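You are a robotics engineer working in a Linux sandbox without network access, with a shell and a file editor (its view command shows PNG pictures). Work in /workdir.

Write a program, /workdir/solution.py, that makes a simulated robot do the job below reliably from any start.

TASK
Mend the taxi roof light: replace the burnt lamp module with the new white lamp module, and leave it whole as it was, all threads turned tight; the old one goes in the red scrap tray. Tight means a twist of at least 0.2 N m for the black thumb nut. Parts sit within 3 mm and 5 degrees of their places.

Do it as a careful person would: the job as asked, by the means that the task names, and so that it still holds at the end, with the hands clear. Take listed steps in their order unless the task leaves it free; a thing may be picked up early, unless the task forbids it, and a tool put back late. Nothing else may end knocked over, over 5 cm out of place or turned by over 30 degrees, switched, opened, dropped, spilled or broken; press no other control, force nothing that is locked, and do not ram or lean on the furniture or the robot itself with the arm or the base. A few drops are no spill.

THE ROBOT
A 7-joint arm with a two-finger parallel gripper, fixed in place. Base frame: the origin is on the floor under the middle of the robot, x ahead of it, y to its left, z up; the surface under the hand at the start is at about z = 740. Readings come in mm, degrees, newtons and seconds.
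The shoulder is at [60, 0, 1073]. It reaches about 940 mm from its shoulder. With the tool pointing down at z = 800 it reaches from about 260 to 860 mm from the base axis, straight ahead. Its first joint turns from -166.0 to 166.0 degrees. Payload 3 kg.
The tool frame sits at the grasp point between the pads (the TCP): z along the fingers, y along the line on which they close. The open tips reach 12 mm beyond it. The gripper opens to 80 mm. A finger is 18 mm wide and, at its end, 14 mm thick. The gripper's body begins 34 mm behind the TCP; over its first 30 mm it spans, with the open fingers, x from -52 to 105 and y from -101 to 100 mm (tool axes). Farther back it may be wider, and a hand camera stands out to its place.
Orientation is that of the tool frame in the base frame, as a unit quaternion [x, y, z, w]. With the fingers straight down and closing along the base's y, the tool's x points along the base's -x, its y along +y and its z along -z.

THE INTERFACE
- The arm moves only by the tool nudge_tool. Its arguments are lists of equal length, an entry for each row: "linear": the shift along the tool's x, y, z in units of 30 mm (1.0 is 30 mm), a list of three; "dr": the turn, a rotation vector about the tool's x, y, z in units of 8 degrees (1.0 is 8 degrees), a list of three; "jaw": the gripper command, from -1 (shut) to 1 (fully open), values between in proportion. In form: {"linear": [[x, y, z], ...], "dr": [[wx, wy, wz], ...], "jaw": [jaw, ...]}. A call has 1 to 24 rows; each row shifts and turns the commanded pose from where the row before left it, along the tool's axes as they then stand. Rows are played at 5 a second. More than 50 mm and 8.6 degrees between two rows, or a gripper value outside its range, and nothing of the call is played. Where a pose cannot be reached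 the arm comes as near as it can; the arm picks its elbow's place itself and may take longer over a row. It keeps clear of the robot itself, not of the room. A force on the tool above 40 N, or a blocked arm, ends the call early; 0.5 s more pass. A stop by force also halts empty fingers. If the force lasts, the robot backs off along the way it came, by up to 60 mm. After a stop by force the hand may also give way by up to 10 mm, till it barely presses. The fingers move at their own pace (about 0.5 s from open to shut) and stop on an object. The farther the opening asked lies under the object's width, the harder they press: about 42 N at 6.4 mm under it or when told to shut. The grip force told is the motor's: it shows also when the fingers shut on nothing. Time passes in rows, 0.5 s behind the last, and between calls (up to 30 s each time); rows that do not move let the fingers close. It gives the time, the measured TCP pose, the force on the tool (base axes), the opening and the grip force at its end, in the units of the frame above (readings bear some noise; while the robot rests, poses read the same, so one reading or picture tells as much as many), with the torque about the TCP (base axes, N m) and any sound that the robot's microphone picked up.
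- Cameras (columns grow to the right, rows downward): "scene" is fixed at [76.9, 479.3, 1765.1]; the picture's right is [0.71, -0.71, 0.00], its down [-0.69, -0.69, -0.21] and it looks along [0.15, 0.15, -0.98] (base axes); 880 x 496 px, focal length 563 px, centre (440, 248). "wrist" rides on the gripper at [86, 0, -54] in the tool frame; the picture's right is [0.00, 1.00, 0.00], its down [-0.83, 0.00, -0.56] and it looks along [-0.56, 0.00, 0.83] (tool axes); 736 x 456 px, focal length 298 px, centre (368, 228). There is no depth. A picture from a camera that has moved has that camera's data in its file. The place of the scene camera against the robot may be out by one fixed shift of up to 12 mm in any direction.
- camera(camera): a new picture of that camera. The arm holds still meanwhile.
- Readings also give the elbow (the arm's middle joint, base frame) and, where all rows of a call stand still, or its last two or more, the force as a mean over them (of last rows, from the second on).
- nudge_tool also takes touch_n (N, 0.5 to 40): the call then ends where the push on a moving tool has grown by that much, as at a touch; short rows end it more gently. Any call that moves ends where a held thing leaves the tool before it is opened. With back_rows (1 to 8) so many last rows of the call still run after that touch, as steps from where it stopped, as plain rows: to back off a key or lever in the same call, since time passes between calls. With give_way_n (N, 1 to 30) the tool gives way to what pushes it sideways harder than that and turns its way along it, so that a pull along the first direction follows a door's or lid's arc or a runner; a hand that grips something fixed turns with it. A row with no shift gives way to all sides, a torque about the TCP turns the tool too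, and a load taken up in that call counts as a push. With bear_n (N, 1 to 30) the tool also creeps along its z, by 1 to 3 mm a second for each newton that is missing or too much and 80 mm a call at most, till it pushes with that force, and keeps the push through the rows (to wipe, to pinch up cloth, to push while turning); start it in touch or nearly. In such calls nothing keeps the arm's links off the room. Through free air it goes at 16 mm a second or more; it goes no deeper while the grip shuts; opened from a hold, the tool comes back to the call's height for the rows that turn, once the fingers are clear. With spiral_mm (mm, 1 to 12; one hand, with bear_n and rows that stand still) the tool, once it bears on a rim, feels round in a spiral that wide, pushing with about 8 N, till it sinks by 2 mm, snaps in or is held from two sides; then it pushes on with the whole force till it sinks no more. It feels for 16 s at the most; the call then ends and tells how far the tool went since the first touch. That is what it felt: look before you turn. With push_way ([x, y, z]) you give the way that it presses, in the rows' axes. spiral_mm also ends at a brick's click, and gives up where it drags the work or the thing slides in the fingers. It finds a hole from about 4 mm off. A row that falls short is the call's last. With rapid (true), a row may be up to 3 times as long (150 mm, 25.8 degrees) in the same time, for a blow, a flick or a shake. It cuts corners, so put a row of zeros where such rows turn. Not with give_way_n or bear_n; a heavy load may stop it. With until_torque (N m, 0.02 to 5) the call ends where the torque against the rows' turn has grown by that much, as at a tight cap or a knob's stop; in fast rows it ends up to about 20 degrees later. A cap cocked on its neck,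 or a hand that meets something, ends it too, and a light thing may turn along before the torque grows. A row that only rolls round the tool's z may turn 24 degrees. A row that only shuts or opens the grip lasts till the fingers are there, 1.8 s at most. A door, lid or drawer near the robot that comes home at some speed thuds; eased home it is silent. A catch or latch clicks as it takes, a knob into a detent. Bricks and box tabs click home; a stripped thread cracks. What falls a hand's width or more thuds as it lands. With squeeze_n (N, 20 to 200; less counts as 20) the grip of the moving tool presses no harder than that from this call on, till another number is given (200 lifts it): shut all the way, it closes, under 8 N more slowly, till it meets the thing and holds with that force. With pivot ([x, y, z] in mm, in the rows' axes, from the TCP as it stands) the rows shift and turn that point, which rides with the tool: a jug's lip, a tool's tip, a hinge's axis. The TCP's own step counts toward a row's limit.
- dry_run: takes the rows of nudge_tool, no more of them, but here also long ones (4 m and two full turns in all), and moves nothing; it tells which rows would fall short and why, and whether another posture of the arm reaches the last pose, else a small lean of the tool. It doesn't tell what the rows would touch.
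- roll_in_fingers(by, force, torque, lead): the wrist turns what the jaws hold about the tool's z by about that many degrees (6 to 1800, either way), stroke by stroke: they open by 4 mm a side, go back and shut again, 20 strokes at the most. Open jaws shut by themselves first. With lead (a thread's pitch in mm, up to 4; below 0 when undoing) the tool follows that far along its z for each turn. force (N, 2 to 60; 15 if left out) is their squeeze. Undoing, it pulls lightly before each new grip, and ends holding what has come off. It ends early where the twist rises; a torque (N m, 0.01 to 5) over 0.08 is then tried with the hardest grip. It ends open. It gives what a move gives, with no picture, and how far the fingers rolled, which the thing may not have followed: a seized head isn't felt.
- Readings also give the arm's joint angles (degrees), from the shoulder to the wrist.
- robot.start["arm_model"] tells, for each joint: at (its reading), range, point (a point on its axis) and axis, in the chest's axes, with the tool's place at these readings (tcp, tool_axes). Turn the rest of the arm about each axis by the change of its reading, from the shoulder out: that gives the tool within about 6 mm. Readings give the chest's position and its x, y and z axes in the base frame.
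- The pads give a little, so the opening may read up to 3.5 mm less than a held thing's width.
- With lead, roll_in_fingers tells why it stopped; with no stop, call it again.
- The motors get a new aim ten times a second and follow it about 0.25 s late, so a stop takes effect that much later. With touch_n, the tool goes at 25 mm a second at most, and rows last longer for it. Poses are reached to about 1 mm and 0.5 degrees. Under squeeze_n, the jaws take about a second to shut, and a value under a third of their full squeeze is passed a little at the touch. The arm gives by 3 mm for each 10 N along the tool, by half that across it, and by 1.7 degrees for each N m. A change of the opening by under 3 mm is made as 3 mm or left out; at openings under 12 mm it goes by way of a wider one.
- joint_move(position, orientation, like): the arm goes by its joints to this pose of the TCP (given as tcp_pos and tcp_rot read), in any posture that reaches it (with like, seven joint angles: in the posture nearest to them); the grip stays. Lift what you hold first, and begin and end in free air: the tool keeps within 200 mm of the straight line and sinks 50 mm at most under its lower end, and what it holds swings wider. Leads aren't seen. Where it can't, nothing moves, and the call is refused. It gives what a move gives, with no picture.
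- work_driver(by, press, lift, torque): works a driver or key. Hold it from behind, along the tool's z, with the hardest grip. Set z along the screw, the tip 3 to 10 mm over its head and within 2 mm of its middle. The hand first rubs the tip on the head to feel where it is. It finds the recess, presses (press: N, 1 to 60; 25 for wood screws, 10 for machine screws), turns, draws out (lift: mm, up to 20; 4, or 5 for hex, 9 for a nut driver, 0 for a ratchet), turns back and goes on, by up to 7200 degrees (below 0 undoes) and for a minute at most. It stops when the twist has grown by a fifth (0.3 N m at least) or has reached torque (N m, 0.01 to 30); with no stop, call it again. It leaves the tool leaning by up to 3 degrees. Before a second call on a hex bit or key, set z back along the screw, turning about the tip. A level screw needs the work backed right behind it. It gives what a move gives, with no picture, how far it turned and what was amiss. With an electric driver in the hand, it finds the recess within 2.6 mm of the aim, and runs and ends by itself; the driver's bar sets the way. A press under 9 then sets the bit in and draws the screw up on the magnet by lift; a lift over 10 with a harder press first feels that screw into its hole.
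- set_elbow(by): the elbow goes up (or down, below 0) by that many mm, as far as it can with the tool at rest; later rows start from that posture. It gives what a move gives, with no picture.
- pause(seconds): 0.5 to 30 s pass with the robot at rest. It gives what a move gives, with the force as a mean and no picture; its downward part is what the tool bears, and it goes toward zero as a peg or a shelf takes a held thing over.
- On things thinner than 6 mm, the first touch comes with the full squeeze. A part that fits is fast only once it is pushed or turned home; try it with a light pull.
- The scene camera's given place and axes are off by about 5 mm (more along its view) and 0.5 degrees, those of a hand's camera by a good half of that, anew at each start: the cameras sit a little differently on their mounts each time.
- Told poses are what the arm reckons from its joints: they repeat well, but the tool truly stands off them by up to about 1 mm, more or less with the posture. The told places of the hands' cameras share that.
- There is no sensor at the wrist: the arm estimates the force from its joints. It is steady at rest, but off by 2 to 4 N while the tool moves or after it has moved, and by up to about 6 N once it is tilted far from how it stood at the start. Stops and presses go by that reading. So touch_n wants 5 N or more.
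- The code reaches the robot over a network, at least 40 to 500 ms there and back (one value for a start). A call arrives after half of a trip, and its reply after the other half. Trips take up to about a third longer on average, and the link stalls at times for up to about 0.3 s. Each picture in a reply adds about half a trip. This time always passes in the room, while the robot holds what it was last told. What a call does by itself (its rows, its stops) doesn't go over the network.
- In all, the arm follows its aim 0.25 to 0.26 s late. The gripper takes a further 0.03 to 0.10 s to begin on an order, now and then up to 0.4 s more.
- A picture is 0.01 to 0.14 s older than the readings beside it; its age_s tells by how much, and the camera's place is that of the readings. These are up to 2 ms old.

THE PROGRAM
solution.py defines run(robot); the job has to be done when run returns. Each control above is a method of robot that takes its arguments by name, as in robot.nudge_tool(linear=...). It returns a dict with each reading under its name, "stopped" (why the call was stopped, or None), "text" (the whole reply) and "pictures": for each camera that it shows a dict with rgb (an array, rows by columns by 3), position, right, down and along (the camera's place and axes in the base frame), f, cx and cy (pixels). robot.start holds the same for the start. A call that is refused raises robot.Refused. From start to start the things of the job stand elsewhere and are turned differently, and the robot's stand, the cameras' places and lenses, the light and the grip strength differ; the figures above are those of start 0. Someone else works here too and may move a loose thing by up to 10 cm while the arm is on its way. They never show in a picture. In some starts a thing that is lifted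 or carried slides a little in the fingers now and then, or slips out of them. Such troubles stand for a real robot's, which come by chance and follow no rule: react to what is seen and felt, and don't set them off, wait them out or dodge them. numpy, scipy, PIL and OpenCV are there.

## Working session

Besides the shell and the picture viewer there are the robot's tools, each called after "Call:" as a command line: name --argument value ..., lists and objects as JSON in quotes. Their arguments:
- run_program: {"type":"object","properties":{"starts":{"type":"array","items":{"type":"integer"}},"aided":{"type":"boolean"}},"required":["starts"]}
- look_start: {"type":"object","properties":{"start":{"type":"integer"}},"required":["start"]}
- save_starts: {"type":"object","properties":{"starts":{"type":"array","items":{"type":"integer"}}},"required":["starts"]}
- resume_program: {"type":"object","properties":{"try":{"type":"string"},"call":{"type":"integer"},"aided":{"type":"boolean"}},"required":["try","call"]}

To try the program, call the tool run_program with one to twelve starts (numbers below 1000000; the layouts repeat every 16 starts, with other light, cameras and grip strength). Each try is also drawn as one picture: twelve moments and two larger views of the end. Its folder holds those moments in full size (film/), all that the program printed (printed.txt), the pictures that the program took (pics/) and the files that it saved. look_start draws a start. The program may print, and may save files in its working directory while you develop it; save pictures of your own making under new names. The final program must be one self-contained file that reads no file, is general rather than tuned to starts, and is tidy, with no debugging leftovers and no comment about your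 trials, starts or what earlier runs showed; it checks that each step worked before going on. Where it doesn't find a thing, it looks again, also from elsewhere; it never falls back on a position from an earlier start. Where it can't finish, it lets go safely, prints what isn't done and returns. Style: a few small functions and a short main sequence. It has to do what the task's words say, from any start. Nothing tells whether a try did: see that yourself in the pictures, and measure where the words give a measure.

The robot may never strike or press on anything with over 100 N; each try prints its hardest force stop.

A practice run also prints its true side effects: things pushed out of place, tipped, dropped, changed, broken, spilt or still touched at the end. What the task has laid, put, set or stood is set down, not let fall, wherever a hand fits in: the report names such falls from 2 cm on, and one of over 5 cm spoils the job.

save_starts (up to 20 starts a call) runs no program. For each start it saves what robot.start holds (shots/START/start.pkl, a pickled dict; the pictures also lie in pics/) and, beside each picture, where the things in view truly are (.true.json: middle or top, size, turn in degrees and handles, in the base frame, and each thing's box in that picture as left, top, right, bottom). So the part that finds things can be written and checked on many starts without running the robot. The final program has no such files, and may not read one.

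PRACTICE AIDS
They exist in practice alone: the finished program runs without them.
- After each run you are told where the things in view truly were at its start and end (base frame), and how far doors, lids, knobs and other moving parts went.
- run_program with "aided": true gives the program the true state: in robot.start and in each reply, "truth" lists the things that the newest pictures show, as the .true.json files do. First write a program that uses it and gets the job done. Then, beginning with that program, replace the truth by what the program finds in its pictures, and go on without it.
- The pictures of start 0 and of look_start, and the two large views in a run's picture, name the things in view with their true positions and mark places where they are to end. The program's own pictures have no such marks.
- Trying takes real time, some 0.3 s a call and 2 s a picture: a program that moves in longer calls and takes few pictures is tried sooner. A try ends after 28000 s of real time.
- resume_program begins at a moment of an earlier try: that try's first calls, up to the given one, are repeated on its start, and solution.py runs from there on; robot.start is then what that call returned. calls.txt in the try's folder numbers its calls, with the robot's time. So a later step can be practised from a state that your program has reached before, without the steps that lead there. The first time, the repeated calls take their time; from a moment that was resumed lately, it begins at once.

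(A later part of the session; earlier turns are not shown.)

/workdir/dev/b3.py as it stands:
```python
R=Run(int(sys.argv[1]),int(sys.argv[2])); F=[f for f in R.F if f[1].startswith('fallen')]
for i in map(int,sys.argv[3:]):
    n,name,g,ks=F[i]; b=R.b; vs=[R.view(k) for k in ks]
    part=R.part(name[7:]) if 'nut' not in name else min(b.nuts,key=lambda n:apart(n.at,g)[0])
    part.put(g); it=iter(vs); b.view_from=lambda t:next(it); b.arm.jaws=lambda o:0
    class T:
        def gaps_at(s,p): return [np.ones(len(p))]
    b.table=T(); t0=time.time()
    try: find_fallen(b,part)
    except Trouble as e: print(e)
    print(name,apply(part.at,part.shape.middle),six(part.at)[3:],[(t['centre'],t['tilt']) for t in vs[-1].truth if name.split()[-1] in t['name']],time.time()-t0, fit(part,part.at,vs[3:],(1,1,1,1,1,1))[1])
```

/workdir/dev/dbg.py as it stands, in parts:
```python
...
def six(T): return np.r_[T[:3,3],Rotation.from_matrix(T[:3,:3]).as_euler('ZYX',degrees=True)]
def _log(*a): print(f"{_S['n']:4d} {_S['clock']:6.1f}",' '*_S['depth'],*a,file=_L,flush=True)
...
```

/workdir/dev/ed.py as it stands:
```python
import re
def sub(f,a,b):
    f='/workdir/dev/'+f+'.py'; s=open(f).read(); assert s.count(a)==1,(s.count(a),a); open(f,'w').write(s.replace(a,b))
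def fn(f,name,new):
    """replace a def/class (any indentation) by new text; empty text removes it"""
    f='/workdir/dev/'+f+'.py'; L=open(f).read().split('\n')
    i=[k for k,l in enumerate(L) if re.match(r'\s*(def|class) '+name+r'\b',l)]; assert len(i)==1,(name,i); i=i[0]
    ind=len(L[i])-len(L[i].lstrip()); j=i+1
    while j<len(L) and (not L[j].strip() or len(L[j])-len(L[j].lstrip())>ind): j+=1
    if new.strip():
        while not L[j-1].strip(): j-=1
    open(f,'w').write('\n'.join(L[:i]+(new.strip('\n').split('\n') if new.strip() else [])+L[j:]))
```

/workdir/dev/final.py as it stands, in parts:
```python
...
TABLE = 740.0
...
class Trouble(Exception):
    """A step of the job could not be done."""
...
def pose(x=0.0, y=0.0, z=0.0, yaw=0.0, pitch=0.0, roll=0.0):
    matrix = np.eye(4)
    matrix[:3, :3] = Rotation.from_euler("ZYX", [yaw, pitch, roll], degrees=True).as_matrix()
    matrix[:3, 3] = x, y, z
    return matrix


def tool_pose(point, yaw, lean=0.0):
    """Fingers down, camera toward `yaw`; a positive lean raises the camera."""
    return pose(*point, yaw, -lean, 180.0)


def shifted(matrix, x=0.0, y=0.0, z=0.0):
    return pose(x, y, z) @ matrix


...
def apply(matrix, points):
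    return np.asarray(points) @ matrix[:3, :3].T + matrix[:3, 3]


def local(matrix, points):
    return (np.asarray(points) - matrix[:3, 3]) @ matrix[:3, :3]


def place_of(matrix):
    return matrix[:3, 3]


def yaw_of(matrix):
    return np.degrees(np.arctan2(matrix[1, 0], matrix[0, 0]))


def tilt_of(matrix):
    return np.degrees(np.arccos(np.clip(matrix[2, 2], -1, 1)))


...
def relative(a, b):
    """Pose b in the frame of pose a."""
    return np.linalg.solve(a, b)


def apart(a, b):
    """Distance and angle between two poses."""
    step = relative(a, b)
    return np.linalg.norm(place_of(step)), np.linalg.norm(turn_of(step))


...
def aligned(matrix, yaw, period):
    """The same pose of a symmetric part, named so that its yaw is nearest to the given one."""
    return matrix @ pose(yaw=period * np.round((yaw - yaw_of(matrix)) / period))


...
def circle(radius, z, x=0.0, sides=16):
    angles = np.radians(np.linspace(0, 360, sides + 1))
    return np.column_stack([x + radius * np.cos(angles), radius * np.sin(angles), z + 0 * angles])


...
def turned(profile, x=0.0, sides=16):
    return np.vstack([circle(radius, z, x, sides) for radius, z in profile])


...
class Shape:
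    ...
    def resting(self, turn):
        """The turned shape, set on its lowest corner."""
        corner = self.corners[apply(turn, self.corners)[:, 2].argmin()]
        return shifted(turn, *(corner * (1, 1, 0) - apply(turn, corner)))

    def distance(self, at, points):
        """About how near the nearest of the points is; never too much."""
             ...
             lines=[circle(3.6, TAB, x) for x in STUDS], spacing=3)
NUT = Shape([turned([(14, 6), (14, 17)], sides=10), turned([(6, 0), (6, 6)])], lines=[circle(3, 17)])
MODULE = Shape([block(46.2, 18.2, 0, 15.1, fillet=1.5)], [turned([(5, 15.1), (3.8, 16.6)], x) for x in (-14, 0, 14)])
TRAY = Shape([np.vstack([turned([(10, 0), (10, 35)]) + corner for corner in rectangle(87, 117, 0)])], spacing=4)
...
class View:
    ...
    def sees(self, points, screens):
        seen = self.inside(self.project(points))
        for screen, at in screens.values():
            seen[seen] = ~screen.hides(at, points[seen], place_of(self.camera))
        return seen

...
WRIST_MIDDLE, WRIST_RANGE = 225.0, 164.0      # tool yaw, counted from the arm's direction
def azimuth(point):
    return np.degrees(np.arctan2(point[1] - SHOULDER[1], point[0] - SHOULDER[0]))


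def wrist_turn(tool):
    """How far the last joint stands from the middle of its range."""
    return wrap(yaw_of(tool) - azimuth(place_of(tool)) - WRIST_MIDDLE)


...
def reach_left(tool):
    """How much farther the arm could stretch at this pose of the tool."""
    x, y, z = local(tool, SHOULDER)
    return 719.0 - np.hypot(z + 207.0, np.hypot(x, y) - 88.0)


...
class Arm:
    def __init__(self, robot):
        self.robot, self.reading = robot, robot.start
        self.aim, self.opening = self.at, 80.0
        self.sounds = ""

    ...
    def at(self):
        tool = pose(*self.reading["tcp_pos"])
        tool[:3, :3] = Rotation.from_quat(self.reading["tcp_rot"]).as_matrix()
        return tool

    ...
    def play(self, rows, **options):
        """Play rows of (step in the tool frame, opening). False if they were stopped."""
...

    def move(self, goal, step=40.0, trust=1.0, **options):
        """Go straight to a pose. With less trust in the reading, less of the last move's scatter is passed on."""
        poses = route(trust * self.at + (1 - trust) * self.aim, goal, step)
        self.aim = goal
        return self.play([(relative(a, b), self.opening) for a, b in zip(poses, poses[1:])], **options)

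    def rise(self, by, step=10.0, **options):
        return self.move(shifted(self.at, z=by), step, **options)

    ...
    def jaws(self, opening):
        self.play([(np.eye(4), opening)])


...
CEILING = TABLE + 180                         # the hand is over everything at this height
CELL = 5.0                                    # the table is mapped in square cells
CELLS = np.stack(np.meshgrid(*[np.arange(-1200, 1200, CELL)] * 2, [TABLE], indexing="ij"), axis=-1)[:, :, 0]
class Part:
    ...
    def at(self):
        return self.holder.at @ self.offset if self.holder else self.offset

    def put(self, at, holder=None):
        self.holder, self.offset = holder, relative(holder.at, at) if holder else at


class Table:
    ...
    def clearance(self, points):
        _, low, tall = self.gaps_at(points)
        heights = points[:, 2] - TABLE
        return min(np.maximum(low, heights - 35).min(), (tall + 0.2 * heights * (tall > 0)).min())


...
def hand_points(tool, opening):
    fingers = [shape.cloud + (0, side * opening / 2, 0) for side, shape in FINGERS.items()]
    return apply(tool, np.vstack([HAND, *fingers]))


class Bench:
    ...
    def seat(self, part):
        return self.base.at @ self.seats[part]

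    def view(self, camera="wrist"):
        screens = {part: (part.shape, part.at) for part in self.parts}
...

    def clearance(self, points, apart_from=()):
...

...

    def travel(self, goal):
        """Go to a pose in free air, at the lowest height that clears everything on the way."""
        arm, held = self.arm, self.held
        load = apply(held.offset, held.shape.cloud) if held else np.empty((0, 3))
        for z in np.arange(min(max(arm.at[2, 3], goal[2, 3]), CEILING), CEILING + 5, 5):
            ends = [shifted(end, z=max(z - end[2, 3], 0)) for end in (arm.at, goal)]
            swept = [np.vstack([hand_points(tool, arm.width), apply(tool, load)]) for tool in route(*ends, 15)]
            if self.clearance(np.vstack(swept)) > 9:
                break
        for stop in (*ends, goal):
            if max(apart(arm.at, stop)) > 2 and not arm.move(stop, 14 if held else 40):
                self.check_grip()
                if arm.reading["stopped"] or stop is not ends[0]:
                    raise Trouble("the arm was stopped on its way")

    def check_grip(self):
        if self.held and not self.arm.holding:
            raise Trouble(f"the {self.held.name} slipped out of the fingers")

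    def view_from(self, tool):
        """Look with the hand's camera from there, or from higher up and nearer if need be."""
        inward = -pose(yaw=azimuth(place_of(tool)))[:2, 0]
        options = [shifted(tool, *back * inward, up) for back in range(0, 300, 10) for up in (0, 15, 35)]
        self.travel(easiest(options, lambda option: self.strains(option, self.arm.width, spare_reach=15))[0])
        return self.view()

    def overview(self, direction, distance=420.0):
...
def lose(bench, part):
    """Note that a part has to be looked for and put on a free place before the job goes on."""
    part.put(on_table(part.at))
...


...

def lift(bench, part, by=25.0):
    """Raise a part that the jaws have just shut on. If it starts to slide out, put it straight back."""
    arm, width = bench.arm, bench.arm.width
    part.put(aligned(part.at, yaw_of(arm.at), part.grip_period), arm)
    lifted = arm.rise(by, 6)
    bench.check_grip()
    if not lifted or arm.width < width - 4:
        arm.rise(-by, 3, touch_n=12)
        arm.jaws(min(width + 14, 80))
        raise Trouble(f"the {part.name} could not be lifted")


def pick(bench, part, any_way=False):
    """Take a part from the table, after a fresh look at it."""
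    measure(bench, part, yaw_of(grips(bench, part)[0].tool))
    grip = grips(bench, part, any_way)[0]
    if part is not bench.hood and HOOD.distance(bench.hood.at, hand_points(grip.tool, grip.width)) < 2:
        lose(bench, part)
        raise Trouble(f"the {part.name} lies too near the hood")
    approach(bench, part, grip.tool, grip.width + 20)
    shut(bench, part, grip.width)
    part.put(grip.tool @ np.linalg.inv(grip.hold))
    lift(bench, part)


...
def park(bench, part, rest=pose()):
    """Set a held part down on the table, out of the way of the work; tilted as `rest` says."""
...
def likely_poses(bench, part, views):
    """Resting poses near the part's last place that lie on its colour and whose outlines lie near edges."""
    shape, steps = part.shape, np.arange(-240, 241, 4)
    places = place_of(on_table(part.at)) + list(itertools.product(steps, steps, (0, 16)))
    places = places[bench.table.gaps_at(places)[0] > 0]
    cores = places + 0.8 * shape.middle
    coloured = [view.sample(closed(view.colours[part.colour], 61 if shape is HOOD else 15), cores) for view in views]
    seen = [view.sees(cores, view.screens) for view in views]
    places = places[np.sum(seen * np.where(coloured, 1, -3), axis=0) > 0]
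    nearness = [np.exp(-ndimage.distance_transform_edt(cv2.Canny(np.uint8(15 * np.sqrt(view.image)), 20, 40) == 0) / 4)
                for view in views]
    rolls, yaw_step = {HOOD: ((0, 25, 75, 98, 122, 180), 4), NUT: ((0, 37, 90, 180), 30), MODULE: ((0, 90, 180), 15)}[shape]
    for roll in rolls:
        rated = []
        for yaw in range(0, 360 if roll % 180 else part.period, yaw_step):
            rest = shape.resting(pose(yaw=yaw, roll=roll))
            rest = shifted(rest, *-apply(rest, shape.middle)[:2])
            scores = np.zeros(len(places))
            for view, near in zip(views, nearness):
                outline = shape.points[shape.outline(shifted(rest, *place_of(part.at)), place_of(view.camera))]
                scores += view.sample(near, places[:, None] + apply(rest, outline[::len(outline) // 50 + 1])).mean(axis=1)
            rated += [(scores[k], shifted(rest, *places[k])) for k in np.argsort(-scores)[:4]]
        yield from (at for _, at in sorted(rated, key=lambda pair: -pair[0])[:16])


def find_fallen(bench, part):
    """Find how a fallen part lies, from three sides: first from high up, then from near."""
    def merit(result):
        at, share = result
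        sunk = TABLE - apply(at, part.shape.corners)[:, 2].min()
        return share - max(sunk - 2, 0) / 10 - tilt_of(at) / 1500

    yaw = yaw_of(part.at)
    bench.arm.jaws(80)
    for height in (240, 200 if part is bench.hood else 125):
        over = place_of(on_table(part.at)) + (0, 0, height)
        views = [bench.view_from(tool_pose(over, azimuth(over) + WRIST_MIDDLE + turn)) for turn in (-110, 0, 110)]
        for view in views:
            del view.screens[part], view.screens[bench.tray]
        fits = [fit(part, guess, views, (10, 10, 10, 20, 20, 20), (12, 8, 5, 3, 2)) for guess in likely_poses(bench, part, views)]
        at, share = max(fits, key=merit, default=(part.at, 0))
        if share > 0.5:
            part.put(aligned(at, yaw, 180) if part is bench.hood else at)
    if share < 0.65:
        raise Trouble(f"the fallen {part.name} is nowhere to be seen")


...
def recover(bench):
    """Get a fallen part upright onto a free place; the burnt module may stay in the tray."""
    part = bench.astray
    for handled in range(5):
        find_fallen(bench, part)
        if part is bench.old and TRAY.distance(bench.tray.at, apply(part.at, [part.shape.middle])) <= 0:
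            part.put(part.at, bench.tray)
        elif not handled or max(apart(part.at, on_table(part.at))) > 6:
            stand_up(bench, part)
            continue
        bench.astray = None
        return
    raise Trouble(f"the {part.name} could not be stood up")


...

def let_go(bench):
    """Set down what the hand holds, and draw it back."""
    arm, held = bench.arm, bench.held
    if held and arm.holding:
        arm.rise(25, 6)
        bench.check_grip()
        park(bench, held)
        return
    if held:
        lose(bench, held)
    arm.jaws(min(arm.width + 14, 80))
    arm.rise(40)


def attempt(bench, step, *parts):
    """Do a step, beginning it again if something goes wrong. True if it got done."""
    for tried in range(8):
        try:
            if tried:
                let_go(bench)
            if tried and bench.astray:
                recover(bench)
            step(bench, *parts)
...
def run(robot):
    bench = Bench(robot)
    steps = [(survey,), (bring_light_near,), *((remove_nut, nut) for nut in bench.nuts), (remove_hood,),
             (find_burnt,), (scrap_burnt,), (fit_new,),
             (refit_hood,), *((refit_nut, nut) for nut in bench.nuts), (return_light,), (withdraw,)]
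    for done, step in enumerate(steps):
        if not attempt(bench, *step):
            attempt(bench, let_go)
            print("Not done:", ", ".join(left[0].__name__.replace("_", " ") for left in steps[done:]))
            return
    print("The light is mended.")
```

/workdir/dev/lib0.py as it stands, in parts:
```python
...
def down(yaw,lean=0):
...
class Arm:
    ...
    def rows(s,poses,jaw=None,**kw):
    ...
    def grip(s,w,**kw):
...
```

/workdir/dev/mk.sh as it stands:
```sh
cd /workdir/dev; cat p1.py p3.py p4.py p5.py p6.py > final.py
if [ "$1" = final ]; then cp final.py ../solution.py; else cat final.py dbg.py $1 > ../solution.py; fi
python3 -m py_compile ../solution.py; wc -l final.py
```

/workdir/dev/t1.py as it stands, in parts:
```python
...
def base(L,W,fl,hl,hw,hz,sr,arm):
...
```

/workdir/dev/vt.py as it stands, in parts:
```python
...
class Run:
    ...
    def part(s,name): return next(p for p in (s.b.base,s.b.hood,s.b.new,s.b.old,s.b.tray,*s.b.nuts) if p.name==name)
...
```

```bash
cd /workdir/dev; cp -r /workdir/dev /tmp/dev_backup_022; cat > e1.py <<'E'
from ed import *
sub('p1','turned([(6, 0), (6, 6)])], lines=[circle(3, 17)])','turned([(7.5, 0), (7.5, 6)])], lines=[circle(3, 17), circle(3, 0)])')
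fn('p4','route','''
def nearer(tool, by):
    """The tool's pose, drawn toward the robot."""
    return shifted(tool, *-by * pose(yaw=azimuth(place_of(tool)))[:2, 0])


def route(start, goal, step):
    """Poses along the straight line as far as the arm reaches, turning the way that keeps the wrist off its stops."""
    def numbers(tool):
        _, pitch, roll = Rotation.from_matrix(tool[:3, :3]).as_euler("ZYX", degrees=True)
        return np.array([*place_of(tool), azimuth(place_of(tool)) + WRIST_MIDDLE + wrist_turn(tool), pitch, roll % 360])

    a, b = numbers(start), numbers(goal)
    count = int(max(np.linalg.norm((b - a)[:3]) / step, abs(b - a)[3:].sum() / 8)) + 1
    first, *between, last = (pose(*row) for row in np.linspace(a, b, count + 1))
    return [first, *(nearer(tool, 1.2 * max(3 - reach_left(tool), 0)) for tool in between), last]
''')
sub('p4','''        self.aim, self.opening = self.at, 80.0
        self.sounds = ""''','''        self.aim, self.opening = self.at, 80.0
        self.gripped, self.sounds = 0.0, ""''')
sub('p4','def move(self, goal, step=40.0,','def move(self, goal, step=35.0,')
sub('p4','''        self.play([(np.eye(4), opening)])''','''        self.play([(np.eye(4), opening)])
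        self.gripped = self.width''')
fn('p5','travel','''
    def travel(self, goal):
        """Go to a pose in free air, at the lowest height that clears everything on the way."""
        arm, held = self.arm, self.held
        load = apply(held.offset, held.shape.cloud) if held else np.empty((0, 3))
        for z in np.arange(min(max(arm.at[2, 3], goal[2, 3]), CEILING), CEILING + 3, 3):
            ends = [shifted(end, z=max(z - end[2, 3], 0)) for end in (arm.at, goal)]
            swept = [np.vstack([hand_points(tool, arm.width), apply(tool, load)]) for tool in route(*ends, 15)]
            if self.clearance(np.vstack(swept)) > 11:
                break
        for stop in (*ends, goal):
            arrived = max(apart(arm.at, stop)) < 2 or arm.move(stop, 14 if held else 35)
            self.check_grip()
            if not arrived and (arm.reading["stopped"] or stop is not ends[0]):
                raise Trouble("the arm was stopped on its way")
''')
fn('p5','check_grip','''
    def check_grip(self):
        """Make sure that a carried part is still held. The hood tapers, so the jaws tell how far it has slid down."""
        arm, held = self.arm, self.held
        if held and not arm.holding:
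            raise Trouble(f"the {held.name} slipped out of the fingers")
        if held and arm.width < arm.gripped - SLIDE:
            held.put(shifted(held.at, z=4 * (arm.width - arm.gripped) * (held is self.hood)), arm)
            arm.gripped = arm.width
            raise Trouble(f"the {held.name} slid down in the fingers")
''')
sub('p5','''        inward = -pose(yaw=azimuth(place_of(tool)))[:2, 0]
        options = [shifted(tool, *back * inward, up) for back''','''        options = [shifted(nearer(tool, back), z=up) for back''')
sub('p5','''CELL = 5.0 ''','''SLIDE = 2.8                                   # jaws that close by this much are losing their hold
CELL = 5.0 ''')
fn('p6','lift','''
def lift(bench, part, by=25.0):
    """Raise a part that the jaws have just shut on. If it starts to slide out, put it straight back."""
    arm = bench.arm
    part.put(part.at, arm)
    lifted = arm.rise(by, 6)
    if arm.holding and (not lifted or arm.width < arm.gripped - SLIDE):
        arm.rise(-by, 3, touch_n=12)
        arm.jaws(min(arm.gripped + 14, 80))
        raise Trouble(f"the {part.name} could not be lifted")
    bench.check_grip()
''')
sub('p6','''    part.put(grip.tool @ np.linalg.inv(grip.hold))
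''','''    part.put(aligned(grip.tool @ np.linalg.inv(grip.hold), yaw_of(grip.tool), part.grip_period))
''')
sub('p6','NUT: ((0, 37, 90, 180), 30)','NUT: ((0, 46, 90, 180), 30)')
fn('p6','let_go','''
def let_go(bench):
    """Set down what the hand holds, a fallen part the way it hangs, and draw the hand back."""
    arm, held = bench.arm, bench.held
    if held and arm.holding:
        arm.rise(25, 6)
        bench.check_grip()
        park(bench, held, held.shape.resting(tool_pose((0, 0, 0), 0) @ held.offset) if bench.astray else pose())
        return
    if held:
        lose(bench, held)
    arm.jaws(min(arm.width + 14, 80))
    arm.rise(40)


def give_up(bench):
    """Empty the hand: on a free place if that can be done, or else gently on what is below."""
    if not attempt(bench, let_go):
        bench.arm.rise(TABLE - bench.arm.at[2, 3], 3, touch_n=10)
        bench.arm.jaws(80)
        bench.arm.rise(60)
''')
sub('p6','''            attempt(bench, let_go)
''','''            give_up(bench)
''')
sub('p6','''        sunk = TABLE - apply(at, part.shape.corners)[:, 2].min()
        return share - max(sunk - 2, 0) / 10 - tilt_of(at) / 1500
''','''        sunk = TABLE - apply(at, part.shape.corners)[:, 2].min()
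        unseen = np.mean([~view.sees(apply(at, part.shape.corners), view.screens) for view in views])
        return share - max(sunk - 2, 0) / 10 - max(unseen - 0.5, 0) - tilt_of(at) / 1500
''')
sub('p6','''        at, share = max(fits, key=merit, default=(part.at, 0))
        if share > 0.5:
            part.put(aligned(at, yaw, 180) if part is bench.hood else at)
    if share < 0.65:''','''        best = max(fits, key=merit, default=(part.at, 0))
        if merit(best) > 0.42:
            part.put(aligned(best[0], yaw, 180) if part is bench.hood else best[0])
    if merit(best) < 0.57:''')
E
python3 e1.py; sh mk.sh; cd ..; grep -n FALLEN runs/022_start{32,33,35,36,39,40,42,44,45,46}/log.txt | cut -c1-170 | awk -F: '{c[$1]++; if(c[$1]<=7) print c[$1]-1, $0}'
```

```text
1400 final.py
0 runs/022_start32/log.txt:50: 129  324.4    FALLEN thumb nut [ 45. 751. 748.] tilt 0 truth (array([ 1., -1., -0.]), 0)
1 runs/022_start32/log.txt:70: 167  406.4    FALLEN thumb nut [ 45. 749. 749.] tilt 0 truth (array([ 1., -0., -1.]), 0)
2 runs/022_start32/log.txt:98: 244  652.2    FALLEN thumb nut [278. 426. 749.] tilt 0 truth (array([ 1., -1., -1.]), 0)
3 runs/022_start32/log.txt:118: 282  733.9    FALLEN thumb nut [286. 421. 749.] tilt 1 truth (array([ 0., -1., -1.]), 0)
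4 runs/022_start32/log.txt:198: 411  950.3    FALLEN new module [-41. 773. 747.] tilt 179 truth (array([ 1., -0., -0.]), 180)
0 runs/022_start33/log.txt:43: 110  262.9    FALLEN thumb nut [ 83. 843. 749.] tilt 173 truth (array([-0., -0., -1.]), 180)
1 runs/022_start33/log.txt:51: 132  313.1    FALLEN thumb nut [ 83. 844. 749.] tilt 172 truth (array([ 0., -1., -1.]), 180)
2 runs/022_start33/log.txt:58: 153  363.4    FALLEN thumb nut [ 83. 844. 748.] tilt 171 truth (array([ 0., -1., -0.]), 180)
0 runs/022_start35/log.txt:57: 149  318.4    FALLEN thumb nut [229. 807. 749.] tilt 172 truth None
1 runs/022_start35/log.txt:76: 189  409.9    FALLEN thumb nut [ 71. 832. 749.] tilt 173 truth (array([-0., -0., -1.]), 180)
2 runs/022_start35/log.txt:83: 210  459.2    FALLEN thumb nut [ 71. 832. 749.] tilt 172 truth (array([-0., -0., -1.]), 180)
0 runs/022_start36/log.txt:91: 201  490.1    FALLEN thumb nut [391. 480. 749.] tilt 0 truth (array([ 0.,  1., -1.]), 0)
1 runs/022_start36/log.txt:111: 239  565.3    FALLEN thumb nut [390. 464. 749.] tilt 0 truth (array([ 1.,  1., -1.]), 0)
2 runs/022_start36/log.txt:175: 335  712.0    FALLEN burnt module [435. 541. 749.] tilt 90 truth (array([ 0.,  1., -0.]), 90)
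0 runs/022_start39/log.txt:51: 129  280.6    FALLEN thumb nut [102. 879. 749.] tilt 168 truth (array([-0.,  0., -1.]), 180)
1 runs/022_start39/log.txt:55: 148  329.6    FALLEN thumb nut [102. 878. 749.] tilt 170 truth (array([ 0.,  1., -1.]), 180)
2 runs/022_start39/log.txt:70: 190  423.1    FALLEN thumb nut [-58. 737. 750.] tilt 167 truth (array([-1.,  0., -2.]), 180)
3 runs/022_start39/log.txt:85: 231  510.0    FALLEN thumb nut [-36. 767. 749.] tilt 170 truth (array([-0., -0., -1.]), 180)
0 runs/022_start40/log.txt:50: 132  317.8    FALLEN thumb nut [179. 736. 749.] tilt 0 truth (array([-0., -1., -1.]), 0)
1 runs/022_start40/log.txt:70: 170  397.3    FALLEN thumb nut [179. 735. 749.] tilt 1 truth (array([-0., -0., -1.]), 0)
2 runs/022_start40/log.txt:98: 248  635.5    FALLEN thumb nut [311. 386. 749.] tilt 169 truth None
3 runs/022_start40/log.txt:106: 270  688.9    FALLEN thumb nut [368. 371. 748.] tilt 168 truth None
0 runs/022_start42/log.txt:91: 197  462.4    FALLEN thumb nut [399. 491. 749.] tilt 1 truth (array([ 1., -0., -1.]), 0)
1 runs/022_start42/log.txt:111: 236  535.3    FALLEN thumb nut [403. 496. 749.] tilt 1 truth (array([ 1.,  0., -1.]), 0)
2 runs/022_start42/log.txt:168: 327  668.4    FALLEN burnt module [404. 600. 748.] tilt 180 truth (array([ 1., -0., -1.]), 180)
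0 runs/022_start44/log.txt:43: 107  294.0    FALLEN thumb nut [ 60. 636. 749.] tilt 0 truth (array([-1., -1., -1.]), 0)
1 runs/022_start44/log.txt:63: 147  386.5    FALLEN thumb nut [-15. 720. 749.] tilt 0 truth (array([-1., -0., -1.]), 0)
2 runs/022_start44/log.txt:147: 309  786.5    FALLEN burnt module [391. 462. 759.] tilt 95 truth (array([-1., -2., -6.]), 90)
3 runs/022_start44/log.txt:152: 328  842.3    FALLEN burnt module [391. 462. 759.] tilt 93 truth (array([-1., -2., -6.]), 90)
4 runs/022_start44/log.txt:156: 347  897.6    FALLEN burnt module [391. 460. 753.] tilt 91 truth (array([-1., -0., -0.]), 90)
5 runs/022_start44/log.txt:182: 397 1003.6    FALLEN new module [ 66. 663. 748.] tilt 1 truth (array([-0., -0., -1.]), 0)
6 runs/022_start44/log.txt:190: 420 1061.1    FALLEN new module [  7. 678. 748.] tilt 1 truth (array([-1., -0., -1.]), 0)
0 runs/022_start45/log.txt:58: 131  289.3    FALLEN thumb nut [187. 709. 757.] tilt 72 truth (array([244., -45.,  10.]), 0)
1 runs/022_start45/log.txt:62: 150  337.1    FALLEN thumb nut [296. 639. 774.] tilt 85 truth (array([135.,  25.,  -7.]), 0)
2 runs/022_start45/log.txt:70: 173  391.5    FALLEN thumb nut [317. 641. 766.] tilt 89 truth (array([114.,  24.,   1.]), 0)
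3 runs/022_start45/log.txt:77: 195  445.5    FALLEN thumb nut [285. 643. 768.] tilt 88 truth (array([146.,  22.,  -1.]), 0)
4 runs/022_start45/log.txt:85: 217  497.1    FALLEN thumb nut [307. 641. 765.] tilt 87 truth (array([124.,  24.,   2.]), 0)
5 runs/022_start45/log.txt:90: 236  543.7    FALLEN thumb nut [295. 642. 766.] tilt 32 truth (array([136.,  23.,   1.]), 0)
6 runs/022_start45/log.txt:95: 255  590.1    FALLEN thumb nut [291. 646. 759.] tilt 32 truth (array([140.,  19.,   8.]), 0)
0 runs/022_start46/log.txt:50: 134  299.9    FALLEN thumb nut [ 21. 737. 751.] tilt 46 truth (array([-1., -0.,  0.]), 46)
1 runs/022_start46/log.txt:78: 174  408.0    FALLEN thumb nut [ 45. 735. 748.] tilt 0 truth (array([ 0., -0., -0.]), 0)
2 runs/022_start46/log.txt:106: 250  632.2    FALLEN thumb nut [397. 558. 748.] tilt 178 truth (array([ 0.,  0., -0.]), 180)
3 runs/022_start46/log.txt:114: 272  682.7    FALLEN thumb nut [398. 556. 749.] tilt 168 truth (array([-1.,  2., -1.]), 180)
```

```bash
cd /workdir/dev; nproc; cat p1.py p3.py p4.py p5.py p6.py vt.py b3.py > rb3.py; for a in "33 0 1" "35 1" "39 0 2" "40 2 3" "45 0 1 2" "46 0 2 3" "44 2 3" "32 0 4" "36 2" "42 0 2"; do (OMP_NUM_THREADS=1 python3 rb3.py 22 $a 2>&1 | sed "s/^/$a: /" | cut -c1-260) & done; wait; sed -n 40,62p ../runs/022_start45/log.txt | cut -c1-200
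```

```text
2
36 2: fallen burnt module [434.92 541.01 749.3 ] [-108.43   -0.01   90.19] [([213.0, 701.0, 762.0], 0), ([202.0, 605.0, 747.0], 0), ([307.0, 614.0, 762.0], 0), ([435.0, 542.0, 749.0], 90)] 78.76674580574036 0.9202775073028238
35 1: fallen thumb nut [ 70.75 831.8  749.17] [  30.61   -1.16 -179.59] [([71.0, 832.0, 748.0], 180), ([289.0, 462.0, 767.0], 0)] 83.28675746917725 0.8826563507414571
42 0 2: fallen thumb nut [399.46 491.38 749.42] [167.64   0.43   0.26] [([400.0, 491.0, 748.0], 0)] 71.09903597831726 0.9973958333333333
42 0 2: fallen burnt module [404.19 600.34 748.23] [  18.92    0.05 -179.62] [([183.0, 704.0, 762.0], 0), ([64.0, 659.0, 747.0], 0), ([278.0, 618.0, 762.0], 0), ([405.0, 600.0, 747.0], 180)] 73.2111144065857 0.9391165172855314
40 2 3: fallen thumb nut [310.19 385.64 748.8 ] [-16.19  -0.03 179.96] [] 76.73705053329468 0.8803997421018698
40 2 3: fallen thumb nut [367.04 370.53 748.56] [ -14.59   -0.58 -179.94] [] 72.29401922225952 0.8844294003868471
32 0 4: fallen thumb nut [ 45.44 750.7  748.38] [-128.54    0.04    0.34] [([46.0, 750.0, 748.0], 0)] 81.19129419326782 0.9880952380952381
32 0 4: fallen new module [-40.79 773.44 747.44] [-11.66   0.68 179.07] [([196.0, 677.0, 762.0], 0), ([-40.0, 773.0, 747.0], 180), ([207.0, 549.0, 762.0], 0)] 70.05427813529968 0.9921550671550672
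33 0 1: fallen thumb nut [ 82.9  842.77 748.44] [  1.57   0.41 179.98] [([83.0, 843.0, 748.0], 180)] 79.6185200214386 0.8755641521598969
33 0 1: fallen thumb nut [ 83.01 842.82 748.66] [  38.39   -0.51 -179.9 ] [([83.0, 843.0, 748.0], 180)] 73.73085236549377 0.897324306898775
44 2 3: the fallen burnt module is nowhere to be seen
44 2 3: fallen burnt module [390.91 461.92 759.34] [85.67 25.76 95.05] [([162.0, 689.0, 762.0], 0), ([63.0, 840.0, 747.0], 0), ([284.0, 650.0, 762.0], 0), ([390.0, 460.0, 753.0], 90)] 82.71742963790894 0.5753550160329821
44 2 3: the fallen burnt module is nowhere to be seen
44 2 3: fallen burnt module [390.81 461.74 759.33] [85.13 25.3  92.85] [([162.0, 689.0, 762.0], 0), ([63.0, 840.0, 747.0], 0), ([284.0, 650.0, 762.0], 0), ([390.0, 460.0, 753.0], 90)] 71.04627013206482 0.5955017551478305
39 0 2: fallen thumb nut [101.69 878.24 748.2 ] [ 44.23   0.37 178.64] [([102.0, 879.0, 748.0], 180), ([342.0, 570.0, 767.0], 0)] 80.53757929801941 0.8327380952380953
39 0 2: fallen thumb nut [-59.13 737.09 749.55] [  34.9     0.25 -179.69] [([-59.0, 737.0, 748.0], 180), ([342.0, 570.0, 767.0], 0)] 75.13290929794312 0.8262411347517731
46 0 2 3: fallen thumb nut [ 20.67 737.49 750.83] [  6.24 -45.99   0.84] [([20.0, 737.0, 751.0], 46), ([436.0, 664.0, 767.0], 0)] 77.05781579017639 0.9814814814814814
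46 0 2 3: fallen thumb nut [396.83 557.45 748.23] [  36.18   -0.08 -179.6 ] [([45.0, 735.0, 748.0], 0), ([397.0, 558.0, 748.0], 180)] 70.86429905891418 0.8892649903288201
46 0 2 3: fallen thumb nut [397.33 557.1  748.23] [  0.07  -0.21 179.37] [([45.0, 735.0, 748.0], 0), ([397.0, 558.0, 748.0], 180)] 15.882275819778442 0.9415584415584416
45 0 1 2: the fallen thumb nut is nowhere to be seen
45 0 1 2: fallen thumb nut [149.67 714.84 752.8 ] [-4.23 -6.81 85.6 ] [([-1027.0, 1446.0, 8.0], 180), ([431.0, 664.0, 767.0], 0)] 82.42376279830933 0.40324141267537494
45 0 1 2: the fallen thumb nut is nowhere to be seen
45 0 1 2: fallen thumb nut [299.62 643.38 766.76] [-141.48    5.18   52.15] [([-1027.0, 1446.0, 8.0], 180), ([431.0, 664.0, 767.0], 0)] 73.36019659042358 0.4386304909560723
45 0 1 2: fallen thumb nut [297.53 648.21 765.84] [175.42  -0.28  87.55] [([-1027.0, 1446.0, 8.0], 180), ([431.0, 665.0, 767.0], 0)] 10.835978269577026 0.5818807339449541
 104  232.9   comes_off thumb nut
 105  234.7    shut thumb nut 26.50
 106  235.7     = shut  [156.3, 685.7, 781.2] F [0.9, 0.8, 0.5] w 26.1 45.0 cpu0
 107  236.9    = comes_off True [156.2, 685.7, 786.5] F [-1.4, -0.3, 0.3] w 26.1 45.4 cpu0
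 107  236.9   lift thumb nut 15
 108  238.1    = lift  [155.6, 685.5, 801.4] F [-1.7, 1.1, 0.3] w 26.1 45.3 cpu0
 108  238.1   park thumb nut
 108  238.1    free_spot hood 
 108  238.1     = free_spot [330.   510.   740.   -14.34   0.     0.  ] [155.6, 685.5, 801.4] F [-1.7, 1.1, 0.3] w 26.1 45.3 cpu6
 108  238.1    free_spot thumb nut  [0. 0. 0. 0. 0. 0.]
 108  238.1     = free_spot [ 75.   720.   740.    13.55   0.     0.  ] [155.6, 685.5, 801.4] F [-1.7, 1.1, 0.3] w 26.1 45.3 cpu1
 110  246.5    DROP thumb nut [ 134.6   695.4   820.5    13.73   15.93 -175.62]
 112  248.5      * nudge_tool {'heard': 'thud, thud'} [135.0, 694.6, 820.5] F [-0.3, 0.1, -0.7] w 32.1
 113  249.5    !! park Trouble('the thumb nut slipped out of the fingers') w 0.0
 113  249.5  let_go
 115  252.1  recover
 115  252.1   find_fallen thumb nut
 131  289.3    !! find_fallen Trouble('the fallen thumb nut is nowhere to be seen') w 80.0
 131  289.3    FALLEN thumb nut [187. 709. 757.] tilt 72 truth (array([244., -45.,  10.]), 0)
 131  289.3  let_go
 133  298.0  recover
 133  298.0   find_fallen thumb nut
 150  337.1    FALLEN thumb nut [296. 639. 774.] tilt 85 truth (array([135.,  25.,  -7.]), 0)
```

```bash
cd /workdir/dev; cat > e2.py <<'E'
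from ed import *
sub('p6','''    if merit(best) < 0.57:
        raise''','''    if merit(best) < (0.42 if in_tray(bench, part) else 0.57):
        raise''')
sub('p6','''def find_fallen(bench, part):''','''def in_tray(bench, part):
    return TRAY.distance(bench.tray.at, apply(part.at, [part.shape.middle])) <= 0


def find_fallen(bench, part):''')
sub('p6','if part is bench.old and TRAY.distance(bench.tray.at, apply(part.at, [part.shape.middle])) <= 0:','if part is bench.old and in_tray(bench, part):')
E
python3 e2.py
cat > x6.py <<'E'

# injected loss of grip while moving
_rng=np.random.default_rng(int(_tm.time()*1e6)%2**31); _D={'want':False,'when':None}; _lift=lift; _play=Arm.play
def lift(bench,part,*a):
    if _D['want'] and not bench.astray:
        _D['want']=False; _D['b']=bench; _D['p0']=place_of(bench.arm.at).copy(); _D['rows']=0
        if part is bench.hood:
            d=_rng.uniform(3,90); seat=place_of(bench.seat(part))[:2]; out=part.holder is bench.base
            _D['when']=lambda t:(np.linalg.norm(t[:2,3]-seat)>d)==out and t[2,3]>828
        else:
            n=_rng.integers(2,16); _D['when']=lambda t:_D['rows']>=n
    _lift(bench,part,*a)
def _pl(self,rows,**o):
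    if not(_D['when'] and _D['b'].held) or o or rows[-1][1]:
        if o: _D['when']=None
        return _play(self,rows,**o)
    t=self.at
    for k,(s,_) in enumerate(rows):
        t=t@s; _D['rows']+=1
        if _D['when'](t): break
    else: return _play(self,rows)
    _D['when']=None; _log('DROP',_D['b'].held.name,six(t),'rel',six(relative(_D['b'].base.at,t))[:4]); rows=list(rows)+[(np.eye(4),0)]*max(k+8-len(rows),0)
    ok=_play(self,[(s,self.gripped+3.5 if k<=i<k+5 else 0) for i,(s,_) in enumerate(rows[:k+8])]); self.opening=0
    _log(' after drop w',self.width,self.reading['ft_force'])
    if not self.holding: self.reading['stopped']='left'
    return ok and self.holding and (len(rows)<=k+8 or _play(self,rows[k+8:]))
Arm.play=_pl
def _state(bench):
    bench.view('scene'); _log('STATE',[(t['name'][:6],local(bench.base.at,t['centre']).round().tolist(),t['tilt']) for t in _S['truth'] if 'module' in t['name']])
def _run(robot):
    bench=Bench(robot); n0,n1=bench.nuts
    steps=[(0,survey),(0,bring_light_near),(0,remove_nut,n0),(0,remove_nut,n1),*[(1,remove_hood),(1,refit_hood)]*2,(0,remove_hood),(0,find_burnt),(.5,scrap_burnt),(.5,fit_new),(0,refit_hood),(.5,refit_nut,n0),(.5,refit_nut,n1),(0,return_light),(0,withdraw)]
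    for p,*step in steps:
        _D['want']=_rng.random()<p
        ok=attempt(bench,*step)
        if p: _state(bench)
        if not ok: give_up(bench); print('FAILED',step[0].__name__); return
    print('done')
E
sh mk.sh x6.py
```

```text
1404 final.py
```

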